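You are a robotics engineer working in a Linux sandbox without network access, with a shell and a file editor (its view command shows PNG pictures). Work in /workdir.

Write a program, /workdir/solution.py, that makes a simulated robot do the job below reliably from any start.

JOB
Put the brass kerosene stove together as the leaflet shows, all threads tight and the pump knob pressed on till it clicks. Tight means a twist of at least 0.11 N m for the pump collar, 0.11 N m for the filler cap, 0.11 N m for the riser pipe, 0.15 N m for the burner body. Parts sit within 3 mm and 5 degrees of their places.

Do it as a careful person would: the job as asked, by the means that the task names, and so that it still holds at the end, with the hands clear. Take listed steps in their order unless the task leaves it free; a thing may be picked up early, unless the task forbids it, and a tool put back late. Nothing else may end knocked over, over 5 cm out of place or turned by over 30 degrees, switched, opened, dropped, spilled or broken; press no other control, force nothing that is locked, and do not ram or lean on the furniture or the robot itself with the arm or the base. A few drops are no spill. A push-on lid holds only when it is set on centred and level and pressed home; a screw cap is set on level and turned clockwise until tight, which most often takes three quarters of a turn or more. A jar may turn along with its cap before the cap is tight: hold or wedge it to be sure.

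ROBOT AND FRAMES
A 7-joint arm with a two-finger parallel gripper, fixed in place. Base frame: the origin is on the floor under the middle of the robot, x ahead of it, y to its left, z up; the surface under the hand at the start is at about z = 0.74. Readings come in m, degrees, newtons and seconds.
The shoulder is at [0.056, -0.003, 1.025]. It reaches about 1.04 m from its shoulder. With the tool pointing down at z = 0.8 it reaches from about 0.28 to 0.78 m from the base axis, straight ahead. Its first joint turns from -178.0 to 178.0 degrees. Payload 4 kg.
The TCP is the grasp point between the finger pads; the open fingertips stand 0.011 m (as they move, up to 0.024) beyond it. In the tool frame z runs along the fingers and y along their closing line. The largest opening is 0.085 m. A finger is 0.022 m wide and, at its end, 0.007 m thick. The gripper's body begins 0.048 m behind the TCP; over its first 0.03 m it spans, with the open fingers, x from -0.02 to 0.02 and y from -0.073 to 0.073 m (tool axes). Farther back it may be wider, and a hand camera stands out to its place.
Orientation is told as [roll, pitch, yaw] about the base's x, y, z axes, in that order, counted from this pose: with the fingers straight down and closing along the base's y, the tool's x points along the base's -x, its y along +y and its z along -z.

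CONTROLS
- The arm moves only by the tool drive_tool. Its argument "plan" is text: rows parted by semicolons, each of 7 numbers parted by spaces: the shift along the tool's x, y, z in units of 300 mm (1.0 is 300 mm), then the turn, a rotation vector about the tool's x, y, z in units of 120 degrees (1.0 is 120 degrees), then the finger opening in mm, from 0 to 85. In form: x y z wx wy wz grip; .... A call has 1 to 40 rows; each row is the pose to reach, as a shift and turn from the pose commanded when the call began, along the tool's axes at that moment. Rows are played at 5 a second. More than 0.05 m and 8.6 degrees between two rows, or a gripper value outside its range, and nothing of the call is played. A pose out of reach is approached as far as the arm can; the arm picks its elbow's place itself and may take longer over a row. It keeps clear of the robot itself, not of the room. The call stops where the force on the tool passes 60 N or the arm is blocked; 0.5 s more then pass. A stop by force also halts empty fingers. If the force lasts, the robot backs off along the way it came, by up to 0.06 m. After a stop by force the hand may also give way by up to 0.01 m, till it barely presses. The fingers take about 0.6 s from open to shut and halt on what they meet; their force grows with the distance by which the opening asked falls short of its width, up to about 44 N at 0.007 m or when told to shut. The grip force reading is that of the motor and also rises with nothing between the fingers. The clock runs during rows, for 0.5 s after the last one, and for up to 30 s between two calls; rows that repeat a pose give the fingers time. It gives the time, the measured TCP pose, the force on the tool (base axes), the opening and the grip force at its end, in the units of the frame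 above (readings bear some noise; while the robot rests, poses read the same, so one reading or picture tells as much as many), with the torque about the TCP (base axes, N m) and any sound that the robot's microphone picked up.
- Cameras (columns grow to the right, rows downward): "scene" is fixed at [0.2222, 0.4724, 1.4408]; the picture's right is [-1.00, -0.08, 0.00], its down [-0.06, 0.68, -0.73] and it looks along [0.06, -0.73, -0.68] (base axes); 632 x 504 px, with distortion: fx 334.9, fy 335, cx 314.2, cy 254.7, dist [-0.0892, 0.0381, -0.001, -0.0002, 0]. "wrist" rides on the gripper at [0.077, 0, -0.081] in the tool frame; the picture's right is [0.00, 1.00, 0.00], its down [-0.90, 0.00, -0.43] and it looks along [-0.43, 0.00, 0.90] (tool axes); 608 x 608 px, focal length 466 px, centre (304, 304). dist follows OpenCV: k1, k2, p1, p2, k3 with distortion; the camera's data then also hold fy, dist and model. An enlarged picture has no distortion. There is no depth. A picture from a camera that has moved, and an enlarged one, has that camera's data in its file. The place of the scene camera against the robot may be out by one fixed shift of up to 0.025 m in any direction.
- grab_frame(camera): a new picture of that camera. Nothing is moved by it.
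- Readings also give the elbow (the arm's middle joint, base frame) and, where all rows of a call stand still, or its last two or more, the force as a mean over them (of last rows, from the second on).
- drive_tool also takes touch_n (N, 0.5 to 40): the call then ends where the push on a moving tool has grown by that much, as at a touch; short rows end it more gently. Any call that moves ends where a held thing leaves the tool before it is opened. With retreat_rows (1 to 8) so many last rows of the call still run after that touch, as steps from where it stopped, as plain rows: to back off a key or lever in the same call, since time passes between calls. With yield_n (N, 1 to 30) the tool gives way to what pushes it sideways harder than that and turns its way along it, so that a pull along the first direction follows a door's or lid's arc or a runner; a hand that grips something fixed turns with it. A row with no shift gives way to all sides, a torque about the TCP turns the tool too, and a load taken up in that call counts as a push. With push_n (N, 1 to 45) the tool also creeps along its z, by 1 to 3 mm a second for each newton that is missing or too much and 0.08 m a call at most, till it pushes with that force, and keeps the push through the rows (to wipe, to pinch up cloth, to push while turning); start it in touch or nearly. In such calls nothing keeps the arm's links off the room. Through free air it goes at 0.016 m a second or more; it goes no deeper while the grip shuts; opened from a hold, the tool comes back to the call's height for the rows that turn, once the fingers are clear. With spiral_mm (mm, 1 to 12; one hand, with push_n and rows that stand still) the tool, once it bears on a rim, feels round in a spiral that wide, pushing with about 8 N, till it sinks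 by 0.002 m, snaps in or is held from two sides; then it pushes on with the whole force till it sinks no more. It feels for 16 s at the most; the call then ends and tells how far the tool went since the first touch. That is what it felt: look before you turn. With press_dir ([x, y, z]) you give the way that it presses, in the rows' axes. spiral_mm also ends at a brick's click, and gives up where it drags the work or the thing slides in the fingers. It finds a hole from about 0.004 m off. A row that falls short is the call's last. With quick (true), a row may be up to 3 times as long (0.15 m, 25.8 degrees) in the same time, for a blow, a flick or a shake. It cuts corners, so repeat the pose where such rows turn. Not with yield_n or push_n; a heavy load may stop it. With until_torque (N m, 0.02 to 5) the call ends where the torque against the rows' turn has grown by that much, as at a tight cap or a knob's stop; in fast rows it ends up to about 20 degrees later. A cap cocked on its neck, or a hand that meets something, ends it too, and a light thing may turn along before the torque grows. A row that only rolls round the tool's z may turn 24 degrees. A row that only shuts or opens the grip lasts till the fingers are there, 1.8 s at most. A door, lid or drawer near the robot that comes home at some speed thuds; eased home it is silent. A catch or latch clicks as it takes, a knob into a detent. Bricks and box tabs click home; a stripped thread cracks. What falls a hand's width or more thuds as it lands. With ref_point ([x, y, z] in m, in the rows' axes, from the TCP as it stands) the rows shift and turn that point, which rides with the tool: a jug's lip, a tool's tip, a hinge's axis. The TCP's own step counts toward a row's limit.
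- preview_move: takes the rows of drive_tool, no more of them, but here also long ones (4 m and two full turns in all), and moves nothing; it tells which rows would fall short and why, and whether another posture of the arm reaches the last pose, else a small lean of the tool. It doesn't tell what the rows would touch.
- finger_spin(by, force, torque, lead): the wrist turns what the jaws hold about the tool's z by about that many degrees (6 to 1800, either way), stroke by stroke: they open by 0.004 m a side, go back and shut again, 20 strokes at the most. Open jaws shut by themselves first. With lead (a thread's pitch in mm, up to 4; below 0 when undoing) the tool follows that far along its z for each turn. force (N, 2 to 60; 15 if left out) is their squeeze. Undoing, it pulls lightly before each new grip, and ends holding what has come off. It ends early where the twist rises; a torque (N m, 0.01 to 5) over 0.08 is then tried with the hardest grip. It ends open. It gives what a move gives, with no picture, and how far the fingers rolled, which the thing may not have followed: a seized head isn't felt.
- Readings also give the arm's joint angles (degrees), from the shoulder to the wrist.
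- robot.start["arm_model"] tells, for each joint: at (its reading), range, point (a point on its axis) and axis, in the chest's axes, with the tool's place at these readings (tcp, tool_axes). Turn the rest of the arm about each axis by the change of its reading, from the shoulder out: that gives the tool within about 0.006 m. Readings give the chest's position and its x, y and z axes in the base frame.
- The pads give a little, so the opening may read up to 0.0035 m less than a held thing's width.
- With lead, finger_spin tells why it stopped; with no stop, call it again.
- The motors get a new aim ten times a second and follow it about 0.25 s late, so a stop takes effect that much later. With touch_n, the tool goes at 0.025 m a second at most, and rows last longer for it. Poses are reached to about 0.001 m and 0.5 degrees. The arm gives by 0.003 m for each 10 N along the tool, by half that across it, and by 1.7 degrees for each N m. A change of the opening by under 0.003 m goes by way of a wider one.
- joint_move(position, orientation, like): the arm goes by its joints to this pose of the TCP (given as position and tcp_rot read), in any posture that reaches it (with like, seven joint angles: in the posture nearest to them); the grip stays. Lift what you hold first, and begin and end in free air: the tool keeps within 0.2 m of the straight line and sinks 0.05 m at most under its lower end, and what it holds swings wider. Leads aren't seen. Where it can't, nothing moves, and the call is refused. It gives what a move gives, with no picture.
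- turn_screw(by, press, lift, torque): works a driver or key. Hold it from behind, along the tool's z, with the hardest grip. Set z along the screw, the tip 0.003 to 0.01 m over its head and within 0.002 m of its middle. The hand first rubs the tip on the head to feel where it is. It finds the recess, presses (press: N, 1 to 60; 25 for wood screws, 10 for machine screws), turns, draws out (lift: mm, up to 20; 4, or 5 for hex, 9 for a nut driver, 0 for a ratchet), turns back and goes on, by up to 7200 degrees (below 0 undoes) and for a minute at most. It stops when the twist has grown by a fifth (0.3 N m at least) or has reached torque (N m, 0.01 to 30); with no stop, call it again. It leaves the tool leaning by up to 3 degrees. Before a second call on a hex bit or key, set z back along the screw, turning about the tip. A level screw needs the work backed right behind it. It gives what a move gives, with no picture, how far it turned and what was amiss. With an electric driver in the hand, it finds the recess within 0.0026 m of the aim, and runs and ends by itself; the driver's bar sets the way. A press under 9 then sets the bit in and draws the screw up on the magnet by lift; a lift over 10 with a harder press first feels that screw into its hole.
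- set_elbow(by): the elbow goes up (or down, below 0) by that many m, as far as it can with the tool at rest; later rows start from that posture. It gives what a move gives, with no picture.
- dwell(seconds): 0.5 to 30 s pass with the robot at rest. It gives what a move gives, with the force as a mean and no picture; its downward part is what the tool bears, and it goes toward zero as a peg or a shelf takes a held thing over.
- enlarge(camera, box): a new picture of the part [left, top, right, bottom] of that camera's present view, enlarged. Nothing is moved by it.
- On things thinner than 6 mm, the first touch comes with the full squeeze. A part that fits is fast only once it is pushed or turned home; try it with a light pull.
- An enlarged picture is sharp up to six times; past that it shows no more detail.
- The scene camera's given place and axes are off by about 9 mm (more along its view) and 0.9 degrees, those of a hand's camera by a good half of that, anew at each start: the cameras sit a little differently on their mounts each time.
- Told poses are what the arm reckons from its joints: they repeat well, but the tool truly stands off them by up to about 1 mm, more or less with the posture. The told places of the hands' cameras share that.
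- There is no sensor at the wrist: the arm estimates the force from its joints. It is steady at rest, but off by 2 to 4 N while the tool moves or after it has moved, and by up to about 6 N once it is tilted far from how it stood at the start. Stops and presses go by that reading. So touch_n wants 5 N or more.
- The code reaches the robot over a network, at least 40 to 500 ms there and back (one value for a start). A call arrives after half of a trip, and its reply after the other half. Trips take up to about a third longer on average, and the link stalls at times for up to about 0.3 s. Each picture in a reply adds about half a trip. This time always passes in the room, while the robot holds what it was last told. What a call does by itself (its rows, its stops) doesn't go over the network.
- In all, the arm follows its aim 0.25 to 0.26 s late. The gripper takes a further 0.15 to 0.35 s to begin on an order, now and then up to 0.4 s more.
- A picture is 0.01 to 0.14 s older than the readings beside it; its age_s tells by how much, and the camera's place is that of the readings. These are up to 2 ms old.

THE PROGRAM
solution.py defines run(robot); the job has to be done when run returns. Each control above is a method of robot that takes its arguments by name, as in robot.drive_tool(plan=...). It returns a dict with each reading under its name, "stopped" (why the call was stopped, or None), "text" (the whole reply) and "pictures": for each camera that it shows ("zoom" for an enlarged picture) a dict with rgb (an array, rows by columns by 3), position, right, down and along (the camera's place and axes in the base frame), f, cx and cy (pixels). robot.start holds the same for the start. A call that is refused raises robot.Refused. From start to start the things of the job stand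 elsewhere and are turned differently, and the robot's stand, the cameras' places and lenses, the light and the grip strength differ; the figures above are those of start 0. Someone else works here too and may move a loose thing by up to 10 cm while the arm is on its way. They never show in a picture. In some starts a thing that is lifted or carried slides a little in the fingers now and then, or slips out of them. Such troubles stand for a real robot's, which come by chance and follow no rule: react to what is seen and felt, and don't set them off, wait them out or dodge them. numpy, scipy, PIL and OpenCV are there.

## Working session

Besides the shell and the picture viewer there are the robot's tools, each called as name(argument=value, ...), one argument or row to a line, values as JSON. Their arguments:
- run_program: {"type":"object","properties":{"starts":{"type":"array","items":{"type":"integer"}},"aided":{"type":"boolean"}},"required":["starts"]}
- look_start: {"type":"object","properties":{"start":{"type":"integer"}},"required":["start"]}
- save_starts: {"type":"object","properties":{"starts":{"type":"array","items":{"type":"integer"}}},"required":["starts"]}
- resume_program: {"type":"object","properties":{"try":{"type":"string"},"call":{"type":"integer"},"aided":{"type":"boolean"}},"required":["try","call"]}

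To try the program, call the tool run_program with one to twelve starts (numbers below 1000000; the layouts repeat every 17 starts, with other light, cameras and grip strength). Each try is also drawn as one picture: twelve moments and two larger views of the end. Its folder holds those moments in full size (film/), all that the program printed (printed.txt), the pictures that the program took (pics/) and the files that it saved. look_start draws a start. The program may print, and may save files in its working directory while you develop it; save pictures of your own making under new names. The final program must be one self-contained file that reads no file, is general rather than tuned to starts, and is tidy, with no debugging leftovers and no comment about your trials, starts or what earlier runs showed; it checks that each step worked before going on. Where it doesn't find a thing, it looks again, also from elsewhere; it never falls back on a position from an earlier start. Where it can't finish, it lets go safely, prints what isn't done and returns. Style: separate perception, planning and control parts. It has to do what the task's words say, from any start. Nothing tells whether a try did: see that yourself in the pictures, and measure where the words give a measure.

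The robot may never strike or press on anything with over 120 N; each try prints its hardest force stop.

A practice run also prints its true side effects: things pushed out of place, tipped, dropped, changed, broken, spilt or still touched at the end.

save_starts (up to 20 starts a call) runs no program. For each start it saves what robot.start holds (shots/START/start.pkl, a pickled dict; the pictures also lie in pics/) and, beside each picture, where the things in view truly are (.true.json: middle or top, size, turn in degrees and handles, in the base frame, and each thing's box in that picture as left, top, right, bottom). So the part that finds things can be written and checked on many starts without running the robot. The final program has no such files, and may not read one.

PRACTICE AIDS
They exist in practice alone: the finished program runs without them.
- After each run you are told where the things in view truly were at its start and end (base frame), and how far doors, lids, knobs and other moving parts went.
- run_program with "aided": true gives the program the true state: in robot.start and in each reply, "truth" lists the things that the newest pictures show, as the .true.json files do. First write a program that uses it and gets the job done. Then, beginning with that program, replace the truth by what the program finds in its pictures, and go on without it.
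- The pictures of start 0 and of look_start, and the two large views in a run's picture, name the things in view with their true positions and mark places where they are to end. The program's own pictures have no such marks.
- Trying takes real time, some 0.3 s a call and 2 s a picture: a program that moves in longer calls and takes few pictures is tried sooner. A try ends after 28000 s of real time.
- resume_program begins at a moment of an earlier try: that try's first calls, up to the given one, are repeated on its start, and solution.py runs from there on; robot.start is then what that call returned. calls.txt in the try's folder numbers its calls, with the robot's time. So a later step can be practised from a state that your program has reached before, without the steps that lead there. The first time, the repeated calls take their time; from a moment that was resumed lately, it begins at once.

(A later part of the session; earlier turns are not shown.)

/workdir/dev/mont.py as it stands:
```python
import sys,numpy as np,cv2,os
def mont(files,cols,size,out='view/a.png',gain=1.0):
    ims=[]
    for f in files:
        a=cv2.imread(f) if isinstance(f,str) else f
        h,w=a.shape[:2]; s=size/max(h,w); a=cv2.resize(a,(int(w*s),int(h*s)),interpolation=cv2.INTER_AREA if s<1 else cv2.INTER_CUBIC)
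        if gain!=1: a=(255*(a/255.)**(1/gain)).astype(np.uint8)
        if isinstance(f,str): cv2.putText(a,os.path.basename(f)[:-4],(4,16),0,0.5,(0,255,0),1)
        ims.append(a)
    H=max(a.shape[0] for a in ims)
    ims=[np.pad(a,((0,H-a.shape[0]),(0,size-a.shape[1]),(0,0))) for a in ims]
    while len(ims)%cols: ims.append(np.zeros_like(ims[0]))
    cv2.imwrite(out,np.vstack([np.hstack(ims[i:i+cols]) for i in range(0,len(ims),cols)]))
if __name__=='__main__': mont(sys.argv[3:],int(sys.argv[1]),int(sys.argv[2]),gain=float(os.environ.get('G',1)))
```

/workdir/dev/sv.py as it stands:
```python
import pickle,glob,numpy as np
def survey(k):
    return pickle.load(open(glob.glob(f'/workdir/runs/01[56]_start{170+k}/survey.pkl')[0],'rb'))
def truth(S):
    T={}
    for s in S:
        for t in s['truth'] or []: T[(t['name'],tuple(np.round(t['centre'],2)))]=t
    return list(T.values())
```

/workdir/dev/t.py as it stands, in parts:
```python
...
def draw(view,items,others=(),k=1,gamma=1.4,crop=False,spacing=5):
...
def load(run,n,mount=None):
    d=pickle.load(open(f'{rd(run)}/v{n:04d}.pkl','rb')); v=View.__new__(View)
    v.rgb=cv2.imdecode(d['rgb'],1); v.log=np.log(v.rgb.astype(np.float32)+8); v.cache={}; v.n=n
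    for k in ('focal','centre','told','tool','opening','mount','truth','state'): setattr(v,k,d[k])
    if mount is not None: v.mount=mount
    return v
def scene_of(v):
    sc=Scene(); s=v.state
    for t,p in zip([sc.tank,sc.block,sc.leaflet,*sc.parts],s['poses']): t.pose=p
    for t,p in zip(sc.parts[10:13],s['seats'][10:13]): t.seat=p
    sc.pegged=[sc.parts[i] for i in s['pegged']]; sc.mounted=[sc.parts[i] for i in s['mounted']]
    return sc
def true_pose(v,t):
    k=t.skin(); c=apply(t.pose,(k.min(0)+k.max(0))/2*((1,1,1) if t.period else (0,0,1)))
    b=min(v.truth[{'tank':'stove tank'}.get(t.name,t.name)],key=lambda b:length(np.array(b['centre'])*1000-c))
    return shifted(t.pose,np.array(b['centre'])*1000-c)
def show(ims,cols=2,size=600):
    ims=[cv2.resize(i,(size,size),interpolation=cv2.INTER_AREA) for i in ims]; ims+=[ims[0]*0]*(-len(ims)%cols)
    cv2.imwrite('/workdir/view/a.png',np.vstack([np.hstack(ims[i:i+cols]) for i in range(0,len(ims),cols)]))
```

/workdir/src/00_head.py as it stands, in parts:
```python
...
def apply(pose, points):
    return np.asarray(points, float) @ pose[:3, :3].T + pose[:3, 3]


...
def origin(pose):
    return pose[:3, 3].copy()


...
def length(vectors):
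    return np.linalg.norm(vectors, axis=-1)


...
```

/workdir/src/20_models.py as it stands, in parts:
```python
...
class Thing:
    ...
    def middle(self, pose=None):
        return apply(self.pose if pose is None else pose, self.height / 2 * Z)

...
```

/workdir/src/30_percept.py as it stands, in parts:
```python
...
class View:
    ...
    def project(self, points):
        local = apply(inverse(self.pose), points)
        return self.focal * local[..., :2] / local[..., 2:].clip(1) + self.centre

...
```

```bash
cd /workdir && cat src/50_control.py src/60_job.py
```

```text
# ---------------------------------------------------------------------------- control

class Trouble(Exception):
    """A step didn't go as planned."""


def paced(poses, step):
    """Poses along the path that lie at most `step` mm and 8 degrees apart."""
    ways = [inverse(a) @ b for a, b in itertools.pairwise(poses)]
    marks = np.cumsum([0] + [max(length(origin(way)) / step, length(turn_of(way)) / 8, 1e-6) for way in ways])
    places = np.interp(np.linspace(0, marks[-1], math.ceil(marks[-1]) + 1)[1:-1], marks, range(len(poses)))
    return [blend(poses[int(at)], poses[int(at) + 1], at % 1) for at in places] + [poses[-1]]


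class Arm:
    """The robot's controls and readings, in mm and in the base frame."""
    LEVEL = np.diag([-1.0, 1.0, -1.0])

    def __init__(self, robot):
        self.robot, self.opening, self.clicked, self.mount = robot, 85, False, np.eye(4)
        self.note(robot.start)
        self.first_view = View(robot.start["pictures"]["wrist"], self.mount, self.pose, self.width)

    def note(self, reply):
        self.pose = frame(1000 * np.array(reply["position"]))
        self.pose[:3, :3] = Rotation.from_euler("xyz", reply["tcp_rot"], degrees=True).as_matrix() @ self.LEVEL
        self.joints, self.width = np.array(reply["joint angles"], float), 1000 * reply["grip_width"]

    def call(self, control, **arguments):
        try:
            reply = getattr(self.robot, control)(**arguments)
        except self.robot.Refused as refusal:
            raise Trouble(f"the robot refused {control}: {refusal}") from refusal
        if "position" in reply:
            self.note(reply)
        self.clicked |= bool(re.search("^heard.*(snap|click)", reply["text"], re.MULTILINE))
        return reply

    def look(self, at=None):
        """A picture of the wrist camera, enlarged round the points `at` if they are given."""
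        if at is None:
            picture = self.call("grab_frame", camera="wrist")["pictures"]["wrist"]
        else:
            pixels = self.first_view.project(apply(self.first_view.tool @ inverse(self.pose), at))
            side = len(self.first_view.rgb)
            half = int(np.clip(np.ptp(pixels, axis=0).max() / 2 + 30, 70, side / 2))
            middle = ((pixels.min(0) + pixels.max(0)) / 2).clip(half, side - half).astype(int)
            box = np.concatenate([middle - half, middle + half]).tolist()
            picture = self.call("enlarge", camera="wrist", box=box)["pictures"]["zoom"]
        return View(picture, self.mount, self.pose, self.width)

    def drive(self, poses, **options):
        """Plays the poses as rows, until they end or a call is stopped; returns the last reply."""
        while True:
            ways = itertools.takewhile(lambda way: length(turn_of(way)) < 165, inverse(self.pose) @ poses[:40])
            rows = [(*origin(way) / 300, *turn_of(way) / 120, self.opening) for way in ways]
            reply = self.call("drive_tool", plan=";".join(" ".join(f"{x:.6f}" for x in row) for row in rows), **options)
            poses = poses[len(rows):]
            if reply["stopped"] or not poses:
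                return reply

    def follow(self, *poses, step=40):
        goal = poses[-1]
        reply = self.drive(paced([self.pose, *poses], step) + [goal])
        if not reply["stopped"] and 3 < length(origin(self.pose) - origin(goal)) < 20:
            reply = self.drive(paced([self.pose, goal], step) + [goal])
        if reply["stopped"] or length(origin(self.pose) - origin(goal)) > 6:
            raise Trouble(f"the hand didn't get there: {reply['stopped'] or 'out of reach'}")

    def settle(self, pose, point=(0, 0, 0)):
        """Takes out what that point of the tool's frame stands aside from its place at the pose."""
        for allowed in np.arange(0.5, 1.05, 0.1):
            miss = (apply(pose, point) - apply(self.pose, point)) * (1, 1, 0)
            if length(miss) > allowed:
                self.follow(shifted(self.pose, 0.5 * miss))

    def feel(self, *poses, step=1.5, force=7):
        """Goes slowly along the poses until something is touched; tells whether it was."""
        return bool(self.drive(paced([self.pose, *poses], step), touch_n=force)["stopped"])

    def spiral(self):
        """Feels round for the hole while pressing lightly down."""
        self.drive([self.pose] * 5, push_n=10, spiral_mm=3, press_dir=(-self.pose[2, :3]).tolist())

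    def spin(self, by, torque):
        """Screws until the twist rises or the turn is made: how far the fingers rolled, and whether it rose."""
        rolled = 0
        for _ in range(4):
            reply = self.call("finger_spin", by=math.copysign(min(abs(by) - rolled, 1800), by), force=20,
                              torque=torque, lead=math.copysign(PITCH, by))
            rolled += abs(reply.get("fingers rolled", 0))
            if reply["stopped"] or rolled > abs(by) - 10:
                break
        return rolled, "torque asked" in (reply["stopped"] or "")

    def grip(self, opening):
        self.opening = min(opening, 85)
        self.drive([self.pose])

    def swing(self, pose):
        """Goes by the joints, high in free air, to the pose with the elbow up."""
        start, end = self.joints, posture(pose)
        for joints in np.linspace(start, end, math.ceil(np.abs(end - start)[:6].max() / 45) + 1)[1:]:
            tool = tool_at(joints)
            angles = Rotation.from_matrix(tool[:3, :3] @ self.LEVEL).as_euler("xyz", degrees=True)
            reply = self.call("joint_move", position=(origin(tool) / 1000).tolist(), orientation=angles.tolist(),
                              like=joints.tolist())
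            if reply["stopped"]:
                raise Trouble(f"the arm was stopped: {reply['stopped']}")

    def raise_elbow(self):
        if abs(self.joints[2]) > 35:
            self.call("set_elbow", by=0.2)


# ---------------------------------------------------------------------------- the job

class Job:
    def __init__(self, robot):
        self.arm, self.scene = Arm(robot), Scene()
        self.held, self.in_hand = None, None    # the part between the fingers, and its pose in the tool's frame
        self.lost = set()

    # Getting about and looking.

    def travel(self, goal):
        arm = self.arm
        load = [apply(self.in_hand, self.held.skin(20))] if self.held else []
        outline = hand_outline(max(arm.width, arm.opening), *load)
        arm.raise_elbow()
        arm.follow(*route(arm.pose, goal, arm.joints[6], outline, self.scene.obstacles(self.held)),
                   step=25 if self.held else 40)
        arm.raise_elbow()

    def survey(self):
        """Pictures of the whole table from high above."""
        arm, poses, views = self.arm, survey_poses(), []
        arm.opening = 85
        if self.scene.known():
            self.travel(min(poses, key=lambda pose: length(origin(pose) - origin(arm.pose))))
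        else:
            arm.drive(paced([arm.pose, at_height(arm.pose, SURVEY_HEIGHT)], 40))
        for pose in poses:
            with contextlib.suppress(Trouble):
                arm.swing(pose)
                views.append(arm.look())
        return views

    def look_round(self, target, distance, rolls, at=None):
        views = []
        for pose in viewpoints(target, distance, rolls, self.scene.obstacles(self.held)):
            self.travel(pose)
            views.append(self.arm.look(at))
        return views

    def get_ready(self):
        """Finds the tank, calibrates the camera on it, and finds everything else."""
        scene, tank = self.scene, self.scene.tank
        views = self.survey()
        if not scene.find_tank(views):
            raise Trouble("the tank isn't to be seen")
        colours = ColourMap(views, tank.middle(), 560)
        for thing in (scene.leaflet, scene.block):
            scene.find(thing, colours)
        close = [*self.look_round(tank.middle(), 350, (-120, 0, 120)),
                 *self.look_round(tank.middle(), 240, (120, 0, -120))]
        if scene.calibrate(tank.pose, close) < 3:
            raise Trouble("the tank isn't made out from close by")
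        colours = ColourMap(views, tank.middle(), 560)
        for thing in scene.loose():
            scene.find(thing, colours)

    def search(self, thing):
        """Finds a thing anew: first round its last place, then all over the table."""
        scene, fallen = self.scene, thing in self.scene.parts
        if thing.pose is not None:
            place = np.array([*thing.middle()[:2], TABLE])
            if scene.find(thing, ColourMap(self.look_round(place, 400, (-70, 0, 70)), place, 300), fallen):
                return
        if self.held or not scene.find(thing, ColourMap(self.survey(), scene.tank.middle(), 700), fallen):
            raise Trouble(f"the {thing.name} isn't to be seen")

    # Taking a part.

    def choose_transfer(self, part):
        """To its seat if that can be done in one go; else to the table, standing or at least lying better."""
        scene, obstacles = self.scene, self.scene.obstacles(part)
        if plan := plan_transfer(part, stances(part, scene.seat(part)), obstacles):
            return plan, True
        place = free_place(scene.places, obstacles) * (1, 1, 0)
        standing, *others = (shifted(rest, place) for rest in part.rests())
        choices = [] if part.peg else [stances(part, standing)]
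        for lying in others[:1]:
            headings = outward(place) + np.array([-120, -90, 90, 120])
            choices.append([pose for rest in turns(lying, headings, part.height / 2 * Z) for pose in stances(part, rest)])
        for targets in choices:
            if plan := plan_transfer(part, targets, obstacles):
                return plan, False
        raise Trouble(f"the hand can't get at the {part.name}")

    def approach(self, part):
        """Brings the open hand over the part and makes sure that it is there; returns what is planned for it."""
        arm, scene = self.arm, self.scene
        thing = scene.block if part in scene.pegged else part
        for again in range(4):
            if again or part.pose is None or part in self.lost:
                self.search(thing)
                self.lost.discard(part)
            plan, direct = self.choose_transfer(part)
            arm.opening, before = plan.opening, part.pose
            self.travel(shifted(plan.source @ plan.grasp, 50 * Z))
            if scene.track(thing, [arm.look(), arm.look(part.points())]):
                change = part.pose @ inverse(before)
                plan.source = change @ plan.source
                return plan, direct
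        raise Trouble(f"the {part.name} isn't where it seemed to be")

    def grasp(self, part, plan):
        arm, take = self.arm, plan.source @ plan.grasp
        arm.follow(shifted(take, 35 * Z), step=15)
        if arm.feel(take, step=4, force=10):
            raise Trouble(f"the fingers met something on their way to the {part.name}")
        arm.settle(take)
        arm.grip(0)
        if abs(arm.width - part.width + 1) > 3.2:
            raise Trouble(f"the fingers missed the {part.name}")
        self.held, self.in_hand = part, inverse(arm.pose) @ plan.source
        self.in_hand = shifted(self.in_hand, -apply(self.in_hand, part.grip)[1] * Y)
        if part in self.scene.pegged:
            self.scene.pegged.remove(part)
        arm.follow(shifted(arm.pose, 50 * Z), step=10)

    def fetch(self, part):
        """Takes the part so that it can go on its seat; returns the tool's pose for that."""
        for _ in range(4):
            plan, direct = self.approach(part)
            self.grasp(part, plan)
            if direct:
                return plan.target @ plan.grasp
            self.set_down(plan.target @ plan.grasp)
        raise Trouble(f"the {part.name} won't stand up")

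    def set_down(self, tool):
        self.travel(shifted(tool, 30 * Z))
        self.arm.feel(shifted(tool, -3 * Z))
        self.release()
        self.arm.follow(shifted(self.arm.pose, 45 * Z), step=15)

    def release(self):
        part, self.held = self.held, None
        part.pose = self.arm.pose @ self.in_hand
        self.arm.grip(part.width + 12)

    # Putting it on the stove.

    def tool_for(self, foot):
        """The tool pose, with about the present heading, that holds the part upright with its foot there."""
        pose = upright(self.arm.pose @ self.in_hand)
        if self.held.period:
            turn = turn_of(inverse(pose) @ self.scene.tank.pose)[2]
            pose = pose @ frame(turn=math.remainder(turn, self.held.period) * Z)
        return shifted(pose, foot - origin(pose)) @ inverse(self.in_hand)

    def aim(self, part, put):
        """Holds the part beside and above its seat and measures both. `put` is in the tank's frame."""
        arm, scene = self.arm, self.scene
        back = 0 if part.period else max(part.radius, 15)
        for again in range(3):
            if again:
                self.search(scene.tank)
            tool = scene.tank.pose @ put
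            self.travel(shifted(tool, polar(-back, heading_of(tool), part.entry + 35)))
            part.pose = arm.pose @ self.in_hand
            mouth = apply(scene.seat(part), circle(14, part.entry, 10)[0])
            wide, close = arm.look(), arm.look(np.concatenate([part.points(), mouth]))
            if not scene.track_held(part, close):
                raise Trouble(f"the {part.name} isn't made out between the fingers")
            self.in_hand = inverse(close.tool) @ part.pose
            if scene.track(scene.tank, [wide, close]):
                if part.on_rod:
                    scene.track_seated(scene.rod, [close])
                return
        raise Trouble("the tank isn't where it seemed to be")

    def lower(self, part):
        """Feels the part down onto its seat; tells whether it got there."""
        arm, home = self.arm, origin(self.scene.seat(part))
        rod = self.scene.rod
        mouth = apply(rod.pose, rod.height * Z) if part.on_rod else home + part.entry * Z
        halts = [mouth + 4 * Z] + [home + 14 * Z] * (part.entry > 40 and not part.slim)
        arm.follow(at_height(self.tool_for(mouth), arm.pose[2, 3]), step=15)
        for halt, step in zip(halts, (4, 1.5)):
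            tool = self.tool_for(halt)
            if arm.feel(at_height(arm.pose, tool[2, 3] + 12), tool, step=step):
                break
            arm.settle(tool, origin(self.in_hand))
        for again in range(3):
            if again:
                arm.spiral()
            if not arm.feel(shifted(arm.pose, -(self.gap(part) + 8) * Z)):
                return False
            if self.gap(part) < (8 if part.slim else 2.8) or part.clicks and arm.clicked:
                return True
        return False

    def gap(self, part):
        """How far the held part still is above where it comes to rest."""
        return (self.arm.pose @ self.in_hand - self.scene.seat(part))[2, 3] - THREAD_DEPTH * bool(part.twist)

    def insert(self, part, tool):
        arm, put = self.arm, inverse(self.scene.tank.pose) @ tool
        arm.clicked = False
        for _ in range(3):
            self.aim(part, put)
            if self.lower(part):
                return
            rest = arm.pose
            if arm.feel(shifted(rest, (part.entry + 20 - self.gap(part)) * Z), step=3, force=9):
                arm.feel(rest)
                return
        raise Trouble(f"the {part.name} doesn't go onto its seat")

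    def press_home(self, part):
        for force in (15, 25, 40):
            self.arm.feel(shifted(self.arm.pose, -15 * Z), force=force)
            if self.arm.clicked:
                return
        raise Trouble(f"the {part.name} didn't click")

    def tighten(self, part):
        """Screws the part down; a thread that binds early or never gets tight is undone again."""
        arm = self.arm
        tool = frame(origin(self.scene.seat(part)) + THREAD_DEPTH * Z) @ hold(part, heading_of(arm.pose), 0)
        arm.follow(tool, step=5)
        arm.settle(tool)
        rolled, tight = arm.spin(1800, part.twist)
        if not tight or rolled < 0.6 * 360 * THREAD_DEPTH / PITCH:
            arm.spin(-rolled - 120, 2 * part.twist)
            raise Trouble(f"the thread of the {part.name} didn't take")

    def inspect(self, part):
        arm, scene = self.arm, self.scene
        arm.follow(shifted(arm.pose, 45 * Z), step=15)
        if not (scene.track_seated(part, [arm.look(part.points())])
                or scene.track_seated(part, self.look_round(part.middle(), 230, (-60, 60), part.points()))):
            raise Trouble(f"the {part.name} isn't seen on its seat")
        scene.mounted.append(part)

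    def back_off(self, part):
        """Gets the hand empty and clear after a trouble."""
        arm, scene = self.arm, self.scene
        if self.held and arm.width > 2:
            place = free_place(scene.places, scene.obstacles(part))
            self.set_down(turned(self.tool_for(place), place, (outward(place) - outward(origin(arm.pose))) * Z))
        else:
            if self.held:
                self.release()
            arm.grip(part.width + 12)
            arm.drive(paced([arm.pose, shifted(arm.pose, 40 * Z)], 15))
        self.lost.add(part)

    def install(self, part):
        for _ in range(6):
            try:
                self.insert(part, self.fetch(part))
                if part.clicks:
                    self.press_home(part)
                self.release()
                if part.twist:
                    self.tighten(part)
                return self.inspect(part)
            except Trouble as trouble:
                print(trouble)
                self.back_off(part)
        raise Trouble(f"the {part.name} couldn't be put on")


def run(robot):
    job = Job(robot)
    job.get_ready()
    for part in job.scene.parts:
        job.install(part)
```

```bash
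cd /workdir && cat dev/hook.py dev/t.py dev/h1.py dev/ed.py dev/mk.py dev/ev.py dev/lg.sh dev/v.py; ls runs | tail -20; ls dev
```

```text
# ======== development hook
import pickle,time,os,glob,traceback
np.set_printoptions(precision=1,suppress=True,linewidth=200)
class DEV: n=0; truth={}; views=[]; job=None; t0=time.time(); obs=[]
def log(*a):
    with open('log.txt','a') as f: print(DEV.n,*a,file=f)
_SKIP=('time','position','tcp_rot','ft_force','ft_torque','grip_width','gripper_force','joint angles','elbow','chest position','chest axes',"joints allow a turn about the tool's z of",'mean force')
_call=Arm.call
def call(self,control,**k):
    try: r=_call(self,control,**k)
    except Trouble as t: log('   !',str(t)[:150]); raise
    DEV.n+=1
    if r.get('truth'):
        for n in {t['name'] for t in r['truth']}:
            new=[t for t in r['truth'] if t['name']==n]; o=DEV.truth.get(n); DEV.truth[n]=new
            if o and n not in('idli plate','stove leg') and new[0]['foot_top_z'][0]<.75 and length(np.subtract(o[0]['centre'],new[0]['centre']))>.004: log('TRUE MOVE',n,o[0]['centre'],new[0]['centre'],'yaw',o[0]['yaw'],new[0]['yaw'],'tilt',new[0]['tilt'])
    if control not in('grab_frame','enlarge'):
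        ex=[l.replace('the force on the tool changed by as much as was asked','touch').split('; the commanded')[0] for l in r['text'].split('\n') if l.split(':')[0] not in _SKIP]
        log('   .',control[:5],{a:b for a,b in k.items() if a in('touch_n','push_n','spiral_mm','by')} or '',r.get('time'),origin(self.pose),np.array(r['tcp_rot']),'F',np.array(r['ft_force']),'w',round(self.width,1),'j',self.joints[[2,6]].round(),ex or '')
    return r
Arm.call=call
_look=Arm.look
def look(self,*a,**k):
    v=_look(self,*a,**k); v.n=DEV.n
    pickle.dump(dict(rgb=cv2.imencode('.png',v.rgb)[1],focal=v.focal,centre=v.centre,told=v.told,tool=v.tool,opening=v.opening,mount=v.mount.copy(),truth=dict(DEV.truth),state=state(DEV.job)),open(f'v{DEV.n:04d}.pkl','wb'))
    return v
Arm.look=look
def things(sc): return [sc.tank,sc.block,sc.leaflet,*sc.parts]
def state(job):
    sc=job.scene; ix=sc.parts.index
    return dict(poses=[t.pose for t in things(sc)],pegged=[ix(p) for p in sc.pegged],mounted=[ix(p) for p in sc.mounted],mount=job.arm.mount.copy(),seats=[p.seat for p in sc.parts],opening=job.arm.opening)
def restore(sc,s):
    for t,p in zip(things(sc),s['poses']): t.pose=p
    for t,p in zip(sc.parts[10:13],s['seats'][10:13]): t.seat=p
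    sc.pegged=[sc.parts[i] for i in s['pegged']]; sc.mounted=[sc.parts[i] for i in s['mounted']]
def err(t):
    T=DEV.truth.get({'tank':'stove tank'}.get(t.name,t.name))
    if not T or t.pose is None: return ''
    k=t.skin(); c=apply(t.pose,(k.min(0)+k.max(0))/2*((1,1,1) if t.period else (0,0,1)))
    b=min(T,key=lambda b:length(np.array(b['centre'])*1000-c))
    return f"err {c-np.array(b['centre'])*1000} tilt {angle_between(t.pose[:3,2],Z):.1f}/{b['tilt']}"
def spy(cls,name):
    f=getattr(cls,name)
    def g(self,*a,**k):
        t=a[0] if a and isinstance(a[0],Thing) else None; p0=None if t is None else t.pose; c=time.process_time()
        if cls is Job: log('>',name,t.name if t else '')
        try: r=f(self,*a,**k)
        except Trouble as e: log('TROUBLE in',name,e); raise
        if t is not None and t.pose is not None and cls is Scene:
            x=''
            V=[a[1]] if isinstance(a[1],View) else a[1]
            if isinstance(V,list) and V: x=f'sup {support(t,t.pose,V,self.known(t))[0]:.2f} v{[v.n for v in V]}'
            log(' <',name,t.name,r if np.size(r)<4 else '',origin(t.pose),'d',origin(t.pose)-origin(p0) if p0 is not None else '',x,err(t),f'{time.process_time()-c:.1f}s')
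        return r
    setattr(cls,name,g)
for _n in [n for n in vars(Scene) if n.startswith(('track','find'))]: spy(Scene,_n)
for _n in [n for n,f in vars(Job).items() if callable(f) and n[0]!='_' and n not in('travel','tool_for','install','gap')]: spy(Job,_n)
_init=Job.__init__
def init(self,robot): _init(self,robot); DEV.job=self
Job.__init__=init
_install=Job.install
def install(self,part,*a):
    if part in self.scene.mounted and DEV.n==0 or (ONLY and part.name not in ONLY): return
    pickle.dump(state(self),open(f's{DEV.n:04d}.pkl','wb')); log('=====',part.name,round(time.time()-DEV.t0))
    return _install(self,part,*a)
Job.install=install
_ready=Job.get_ready
def ready(self):
    if not STATE: _ready(self); log('mount',origin(self.arm.mount),turn_of(self.arm.mount)); return
    s=pickle.loads(bytes.fromhex(STATE)); restore(self.scene,s); self.arm.mount[:]=s['mount']; self.arm.opening=s['opening']
Job.get_ready=ready
_ainit=Arm.__init__
def ainit(self,robot):
    if 'wrist' not in (robot.start.get('pictures') or {}): robot.start['pictures']=robot.grab_frame(camera='wrist')['pictures']
    _ainit(self,robot)
Arm.__init__=ainit
_run=run
def run(robot):
    try: _run(robot)
    except Exception as e: DEV.job.arm.look(); robot.grab_frame(camera='scene'); print(repr(e)[:150],[(f.name,f.lineno) for f in traceback.extract_tb(e.__traceback__) if f.name!='g'][-3:])
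import glob,sys,json,pickle,time,os
sys.path.append('/workdir/dev')
exec(''.join(open(f).read() for f in sorted(glob.glob('/workdir/src/*.py'))))
from sv import survey,truth
from mont import mont
np.set_printoptions(precision=2,suppress=True,linewidth=170)
def old(run,n,mount,kind=None):
    f=glob.glob(f'/workdir/runs/{run}_start9/pics/{n:03d}_*.png')[0]
    d=json.load(open(f.replace('.png','.json'))); d['rgb']=cv2.imread(f)[:,:,::-1].copy()
    s=[s for s in pickle.load(open(f'/workdir/runs/{run}_start9/shots.pkl','rb')) if np.allclose(s['pic']['position'],d['position'],atol=2e-4)]
    T=np.eye(4); w=85
    if s: T[:3,:3]=s[0]['R']; T[:3,3]=s[0]['p']*1000; w=s[0].get('w',.085)*1000
    return View(d,mount,T,w)
def draw(view,items,others=(),k=1,gamma=1.4,crop=False,spacing=5):
    im=(255*(view.rgb[:,:,::-1]/255.)**(1/gamma)).astype(np.uint8); im=cv2.resize(im,None,fx=k,fy=k,interpolation=cv2.INTER_CUBIC); U=[]
    for t,pose in items:
        p,_=visible_edges(t,pose,view,others,spacing)
        for u in (view.project(apply(pose,p))+.5)*k-.5:
            cv2.circle(im,tuple((u*16).round().astype(int)),14,(0,255,0),-1,cv2.LINE_AA,4); U.append(u)
    if crop and U:
        U=np.array(U); c=(U.min(0)+U.max(0))/2; h=int(np.ptp(U,axis=0).max()*0.6+8); im=cv2.getRectSubPix(im,(2*h,2*h),tuple(c.round()-.5))
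    return im
def corners(t,obs,shapes=None,R=2.0,zs=True,others=()):
    """obs: [(view,pose)]; best (r,z) per crease"""
    for si,sh in enumerate(t.shapes):
        if not isinstance(sh,Lathe) or (shapes and si not in shapes): continue
        out=[]
        for r,z in sh.creases:
            dr,dz=np.meshgrid(np.arange(-R,R+.01,.05),np.arange(-R*2,R*2+.01,.1) if zs else [0.]); dr=dr.ravel(); dz=dz.ravel(); sc=0; n=0
            for v,pose in obs:
                T=pose@sh.pose; p,tg=circle(r,z,r/10); w=apply(T,p); ok=v.shows(w)&~hidden_by(t.shapes,pose,w,origin(v.pose))
                if not ok.any(): continue
                p,tg=p[ok],tg[ok]; nn=edge_pixels(v,T,p,tg)[1]; o=np.cross(tg,Z)
                u=v.project(apply(T,p+o*dr[:,None,None]+Z*dz[:,None,None]))
                g=length(sample(v.smooth(1),u+nn*.7)-sample(v.smooth(1),u-nn*.7)); sc=sc+np.sqrt(g).sum(1); n+=len(p)
            if n: k=np.argmax(sc); out.append(f'({r:g},{z:g})->({r+dr[k]:.2f},{z+dz[k]:.1f}) {sc[k]/n:.2f}')
        print(t.name,si,' '.join(out))
def rd(run): return glob.glob(f'/workdir/runs/{run}')[0] if 'start' in run else glob.glob('/workdir/runs/%03d_start%s'%(int(run.split('_')[0]),run.split('_')[1]))[0]
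def load(run,n,mount=None):
    d=pickle.load(open(f'{rd(run)}/v{n:04d}.pkl','rb')); v=View.__new__(View)
    v.rgb=cv2.imdecode(d['rgb'],1); v.log=np.log(v.rgb.astype(np.float32)+8); v.cache={}; v.n=n
    for k in ('focal','centre','told','tool','opening','mount','truth','state'): setattr(v,k,d[k])
    if mount is not None: v.mount=mount
    return v
def scene_of(v):
    sc=Scene(); s=v.state
    for t,p in zip([sc.tank,sc.block,sc.leaflet,*sc.parts],s['poses']): t.pose=p
    for t,p in zip(sc.parts[10:13],s['seats'][10:13]): t.seat=p
    sc.pegged=[sc.parts[i] for i in s['pegged']]; sc.mounted=[sc.parts[i] for i in s['mounted']]
    return sc
def true_pose(v,t):
    k=t.skin(); c=apply(t.pose,(k.min(0)+k.max(0))/2*((1,1,1) if t.period else (0,0,1)))
    b=min(v.truth[{'tank':'stove tank'}.get(t.name,t.name)],key=lambda b:length(np.array(b['centre'])*1000-c))
    return shifted(t.pose,np.array(b['centre'])*1000-c)
def show(ims,cols=2,size=600):
    ims=[cv2.resize(i,(size,size),interpolation=cv2.INTER_AREA) for i in ims]; ims+=[ims[0]*0]*(-len(ims)%cols)
    cv2.imwrite('/workdir/view/a.png',np.vstack([np.hstack(ims[i:i+cols]) for i in range(0,len(ims),cols)]))
"""replay track_held / track_seated on logged pictures"""
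exec(open('/workdir/dev/t.py').read())
import collections; R=collections.defaultdict(list); Q=collections.defaultdict(list)
for d in sorted(sum([glob.glob('runs/%03d_*'%int(a)) for a in sys.argv[1:]],[])):
    for l in open(d+'/log.txt'):
        m=re.match(r'(\d+)  < track_(held|mounted|seated) (\w+ \w+)',l)
        if not m: continue
        v=load(d[5:],int(m[1])); sc=scene_of(v); P=[p for p in sc.parts if p.name==m[3]]; p=min(P,key=lambda p:length((p.middle()-origin(v.tool))[:2]))
        if m[2]=='held':
            if p.period and length(true_pose(v,p)[:3,3]-p.pose[:3,3])>20: continue
            p0=p.pose; sc.track_held(p,v); R[p.name].append([*(origin(p.pose)-origin(p0))@v.tool[:3,:3],angle_between(p0[:3,2],p.pose[:3,2]),support(p,p.pose,[v])[0]])
        else:
            sc.MADE_OUT=-1; sc.track_seated(p,[v]); a=[length(origin(p.pose)-origin(sc.seat(p))),tilt_of(p.pose),support(p,p.pose,[v],sc.known())[0]]
            p.seat=p.seat-(20 if p.slim else 4.5)*Z; sc.track_seated(p,[v]); Q[p.name].append(a+[support(p,p.pose,[v],sc.known())[0]])
np.set_printoptions(precision=2)
for n in R:
    a=np.array(R[n]); q=np.array(Q[n] or [[0]*4]); print(f'{n:14s} held med',np.median(a,0),'sd',a.std(0)[:3],'min %.2f'%a[:,4].min(),'| seated off %.1f tilt %.1f sup %.2f wrong %.2f'%(q[:,0].max(),q[:,1].max(),q[:,2].min(),q[:,3].max()))
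import re
def sub(f,a,b):
    f='/workdir/src/'+f+'.py'; s=open(f).read(); assert s.count(a)==1,(f,a,s.count(a)); open(f,'w').write(s.replace(a,b))
def fn(f,name,new):
    """replace a def (method or function) by new text"""
    f='/workdir/src/'+f+'.py'; s=open(f).read(); m=list(re.finditer(r'^( *)def '+name+r'\(.*\n(?:(?:\1 .*)?\n)*',s,re.M)); assert len(m)==1,(name,len(m)); m=m[0]
    gap='\n'*(len(m.group(0))-len(m.group(0).rstrip('\n')))
    open(f,'w').write(s[:m.start()]+(new.strip('\n')+gap if new else '')+s[m.end():])
"""mk.py [final] [state=runs/x/s0001.pkl] [only=a,b]"""
import sys,glob
A=dict(a.split('=') if '=' in a else (a,1) for a in sys.argv[1:])
s=''.join(open(f).read().rstrip('\n')+'\n\n\n' for f in sorted(glob.glob('/workdir/src/*.py'))).rstrip('\n')+'\n'
if 'final' not in A:
    s+=f"\nSTATE={open(A['state'],'rb').read().hex() if 'state' in A else ''!r}\nONLY={A['only'].split(',') if 'only' in A else []}\n"+open('/workdir/dev/hook.py').read()
    if 'extra' in A: s+=open(A['extra']).read()
compile(s,'s','exec'); open('/workdir/solution.py','w').write(s)
import sys,glob,re,numpy as np
for d in sorted(sum([glob.glob('/workdir/runs/%03d_start%s'%(int(a.split('_')[0]),(a.split('_')+['*'])[1])) for a in sys.argv[1:]],[])):
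    L=open(d+'/log.txt').read().split('\n'); print('##',d[14:],'rolled',[int(float(x)) for x in re.findall(r'rolled: ([-\d.]+)',' '.join(L))]); part=''
    for l in L:
        l=re.sub(r' +',' ',l).replace('[ ','[').replace(' ]',']')
        if '=====' in l: part=l.split('= ')[1].rsplit(' ',1)[0]
        m=re.search(r'< track.* d \[([^\]]*)\] sup ([-\d.]+)',l); n=l.split(' ')[0]
        if m:
            dd=np.array(m[1].split(),float)
            if np.hypot(*dd[:2])>3 or abs(dd[2])>3 or float(m[2])<0.42 or 'False' in l: print(' ',re.sub(r'True \[[^\]]*\] | [\d.]+s$|track_?| v\[.*?\]','',l)[:150])
        elif 'spiral' in l: print(' ',n,part,'spiral',l.split('touch: ')[-1][:60])
        elif re.search('TRUE|TROUBLE|  !| ! |NOTE',l): print(' ',l[:150])
        elif ' . ' in l and re.search(r"heard(?!: snap)|stopped(?! in row \d+: touch|: the twist)|reach",l) and 'set_e' not in l: print(' ',n,part,l[l.index("['"):][:150] if "['" in l else l[-150:])
#!/bin/bash
# lg.sh run from-pattern [all]
f=$(ls -d /workdir/runs/$(printf %03d ${1%_*})_start${1#*_})/log.txt
sed -n "/$2/,\$p" $f | if [ -z "$3" ]; then grep -v "drive  [0-9].*\] $\|\. joint.*\] $\|set_e"; else cat; fi | sed 's/True \[[^]]*\]//; s/  */ /g; s/\[ /[/g; s/ \]/]/g; s/ [0-9.]*s$//' | cut -c1-${W:-200}
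exec(open('/workdir/dev/t.py').read())
I=[]; size=int(os.environ.get('S',500))
for a in sys.argv[1:]:
    r,n=a.rstrip('r').split(':'); v=load(r,int(n)); sc=scene_of(v)
    I.append(draw(v,[] if a[-1]=='r' else [(t,t.pose) for t in sc.known()],sc.known(),spacing=9))
show(I,min(len(I),int(os.environ.get('C',3))),size)
016_start182
016_start183
016_start184
016_start185
016_start186
017_start0
017_start6
018_start0
019_start0
019_start6
020_start6
021_start6
022_start6
023_start6
024_start1
024_start2
024_start4
024_start5
024_start7
024_start8
M9.npy
a1.py
a2.py
a3.py
a4.py
a5.py
cal
cal9.npy
e1.py
e2.py
e3.py
e3lib.py
e4.py
e5.py
e6.py
e7.py
e8.py
ed.py
ev.py
g0.py
g1.py
g2.py
g3.py
h1.py
hook.py
lg.sh
lib0.py
mk.py
mont.py
overview.py
p1.py
sv.py
t.py
v.py
x1.py
```

```bash
cd /workdir && cat dev/p1.py; df -h /workdir | tail -1; ls; ls start0/pics
```

```text
exec(open('/workdir/dev/t.py').read())
for k in map(int,sys.argv[1:]):
    sc=Scene(); S=survey(k); M=np.eye(4); V=[View(s['pic'],M,s['tool'],s['w']*1000) for s in S]; t0=time.time()
    f=f'dev/cal/scene{k}.pkl'; TH=[sc.tank,sc.block,sc.leaflet,*sc.parts]
    if os.path.exists(f):
        for t,p in zip(TH,pickle.load(open(f,'rb'))): t.pose=p
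    else:
        assert sc.find_tank(V); cm=ColourMap(V,origin(sc.tank.pose),560)
        print([t.name for t in sc.loose() if not sc.find(t,cm)],round(time.time()-t0)); pickle.dump([t.pose for t in TH],open(f,'wb'))
    out=''; t0=time.time()
    for p in sc.parts:
        if p.pose is not None:
            ob=sc.obstacles(p); pl=plan_transfer(p,sc.seat(p),ob)
            if pl is None: out+=f' {p.name}:NONE'
            else:
                l=angle_between(pl[0][:3,2],-Z); c=clearance(pl[0],pl[2],ob),clearance(pl[1],p.width+12,ob)
                if l>1 or min(c)<6: out+=f' {p.name.split()[0][0]}{p.name.split()[1][:3]}:L{l:.0f},c{c[0]:.0f}/{c[1]:.0f}'
        p.pose=sc.seat(p)
    print(k,out,round(time.time()-t0))
/dev/vda        252G  2.6G   79G   4% /
dev
pics
runs
shots
solution.py
src
start0
view
000_scene.json
000_scene.png
000_wrist.json
000_wrist.png
```

```bash
cd /workdir && export OMP_NUM_THREADS=1 && grep -h "track_held stove" runs/02[2-4]_*/log.txt | cut -c1-170; grep -l "track_held stove" runs/*/log.txt; python3 dev/h1.py 24
```

```text
31  < track_held stove leg True [260.9 262.2 837.9] d [1.8 0.8 1.9] sup 0.66 v[31] err [2.1 0.5 2.9] tilt 0.2/0 0.2s
50  < track_held stove leg True [415.5 314.7 836.3] d [2.2 1.1 2.1] sup 0.58 v[50] err [2.  0.6 2.3] tilt 0.3/0 0.2s
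70  < track_held stove leg True [297.4 421.7 835.6] d [1.2 1.1 2.1] sup 0.66 v[70] err [1.7 0.3 1.6] tilt 0.3/0 0.2s
266  < track_held stove leg True [427.7 127.3 833. ] d [-0.3  0.4 -1.9] sup 0.63 v[266] err [-1.8 -0.1 -2. ] tilt 1.0/0 0.2s
284  < track_held stove leg True [589.5 156.9 836.1] d [-0.7  0.3  0.2] sup 0.72 v[284] err [-0.3  0.6  0.1] tilt 1.2/1 0.2s
301  < track_held stove leg True [481.5 279.8 835.7] d [-0.1  0.   2. ] sup 0.62 v[301] err [0.3 0.9 1.7] tilt 0.6/1 0.2s
264  < track_held stove leg True [631.5 147.3 835.5] d [ 0.7 -0.5  0.2] sup 0.70 v[264] err [ 0.1 -0.7  0.5] tilt 0.3/0 0.2s
281  < track_held stove leg True [480.1 207.3 832.6] d [-0.6 -0.5 -2. ] sup 0.61 v[281] err [-1.1 -1.6 -1.5] tilt 0.6/1 0.2s
300  < track_held stove leg True [504.   51.1 835.6] d [ 1.1 -0.9  2.2] sup 0.64 v[300] err [ 0.6 -0.3  1.6] tilt 0.5/0 0.2s
256  < track_held stove leg True [408.  213.5 837.7] d [-0.3  0.1  1.9] sup 0.64 v[256] err [0.1 1.5 1.7] tilt 0.6/0 0.2s
273  < track_held stove leg True [561.1 256.9 831.7] d [-0.9  0.5 -2.1] sup 0.72 v[273] err [-1.8  0.9 -2.3] tilt 1.4/0 0.2s
291  < track_held stove leg True [449.4 369.2 837.7] d [0.4 0.9 2.1] sup 0.68 v[291] err [1.  1.7 2.7] tilt 0.4/0 0.2s
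243  < track_held stove leg True [ 372.2 -198.8  835.5] d [ 0.6 -1.8  2. ] sup 0.47 v[243] err [-1.  -0.3  1.5] tilt 0.6/1 0.2s
260  < track_held stove leg True [ 517.5 -276.3  836.7] d [ 0.8 -1.7  2.1] sup 0.72 v[260] err [-0.8 -0.4  2.7] tilt 0.2/0 0.2s
280  < track_held stove leg True [ 507.4 -116.1  830.6] d [-1.3 -0.3 -4.2] sup 0.59 v[280] err [-4.2  0.7 -4.4] tilt 1.2/0 0.2s
263  < track_held stove leg True [ 285.3 -166.5  837.4] d [-0.   0.8  2. ] sup 0.67 v[263] err [1.2 0.5 2.4] tilt 0.6/1 0.2s
283  < track_held stove leg True [ 300.2 -322.5  835.6] d [0.6 2.2 0.2] sup 0.70 v[283] err [ 0.6  1.4 -0.5] tilt 0.7/0 0.2s
303  < track_held stove leg True [ 431.7 -235.9  837.1] d [0.5 1.5 2.1] sup 0.70 v[303] err [0.5 1.1 2.1] tilt 0.2/0 0.2s
runs/023_start6/log.txt
runs/024_start1/log.txt
runs/024_start2/log.txt
runs/024_start5/log.txt
runs/024_start7/log.txt
runs/024_start8/log.txt
filler cap     held med [-0.    0.12 -0.1   0.    0.82] sd [0.39 1.18 0.25] min 0.75 | seated off 0.8 tilt 0.0 sup 0.70 wrong 0.82
riser pipe     held med [-0.32 -0.03  0.15  0.    0.63] sd [0.49 1.17 1.5 ] min 0.62 | seated off 0.6 tilt 0.0 sup 0.54 wrong 0.77
pump rod       held med [-1.04  0.48  0.17  0.72  0.56] sd [0.89 1.1  1.19] min 0.53 | seated off 0.0 tilt 1.8 sup 0.60 wrong 0.68
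pump collar    held med [ 0.19 -0.52 -0.13  0.    0.81] sd [0.35 0.95 0.53] min 0.79 | seated off 0.8 tilt 0.0 sup 0.69 wrong 0.79
spirit cup     held med [-0.1  -0.11  0.06  0.    0.52] sd [0.47 0.94 0.09] min 0.47 | seated off 0.8 tilt 0.0 sup 0.62 wrong 0.72
burner body    held med [-0.07 -0.05  0.36  0.    0.52] sd [0.42 1.17 0.53] min 0.49 | seated off 0.6 tilt 0.0 sup 0.55 wrong 0.67
burner thimble held med [-0.71 -0.71  1.15  0.    0.74] sd [0.74 1.11 0.74] min 0.65 | seated off 0.4 tilt 0.0 sup 0.75 wrong 0.81
flame cap      held med [-0.19 -0.96 -0.16  0.    0.78] sd [0.55 1.14 0.54] min 0.69 | seated off 0.4 tilt 0.0 sup 0.81 wrong 0.89
wind shield    held med [-0.42 -0.61  0.06  0.    0.67] sd [0.86 1.09 0.2 ] min 0.63 | seated off 1.5 tilt 0.0 sup 0.77 wrong 0.84
pump knob      held med [ 0.08  0.23 -0.08  0.    0.73] sd [0.65 0.96 0.22] min 0.68 | seated off 1.4 tilt 0.0 sup 0.73 wrong 0.83
stove leg      held med [-0.5  -0.15 -1.28  0.26  0.65] sd [2.46 0.86 0.92] min 0.48 | seated off 0.0 tilt 0.6 sup 0.56 wrong 0.82
pan ring       held med [-1.43 -0.63  0.06  0.67  0.81] sd [0. 0. 0.] min 0.81 | seated off 0.8 tilt 0.0 sup 0.76 wrong 0.76
```

```bash
cd /workdir && export OMP_NUM_THREADS=1 && cat > dev/l1.py <<'E'
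exec(open('/workdir/dev/t.py').read())
I=[]
for r,n in (('24_1',266),('24_7',280),('24_8',283)):
    v=load(r,n); sc=scene_of(v); P=[p for p in sc.parts if p.name=='stove leg']; p=min(P,key=lambda p:length((p.middle()-origin(v.tool))[:2]))
    T=true_pose(v,p)
    print(v.rgb.shape, v.focal, origin(T)-origin(p.pose))
    for z,h in ((168,60),(3,40)):
        u=v.project(apply(T,z*Z)); k=6
        for items in ([],[(p,T)]):
            im=draw(v,items,k=k,spacing=2); I.append(cv2.getRectSubPix(im,(2*h*k,2*h*k),tuple((u+.5)*k)))
show(I,4,400)
E
python3 dev/l1.py
```

```text
(608, 608, 3) 791.0 [-0.17  0.05  0.1 ]
(608, 608, 3) 729.9 [ 1.05 -0.57  0.2 ]
(608, 608, 3) 694.1 [-0.65  1.18  0.6 ]
```

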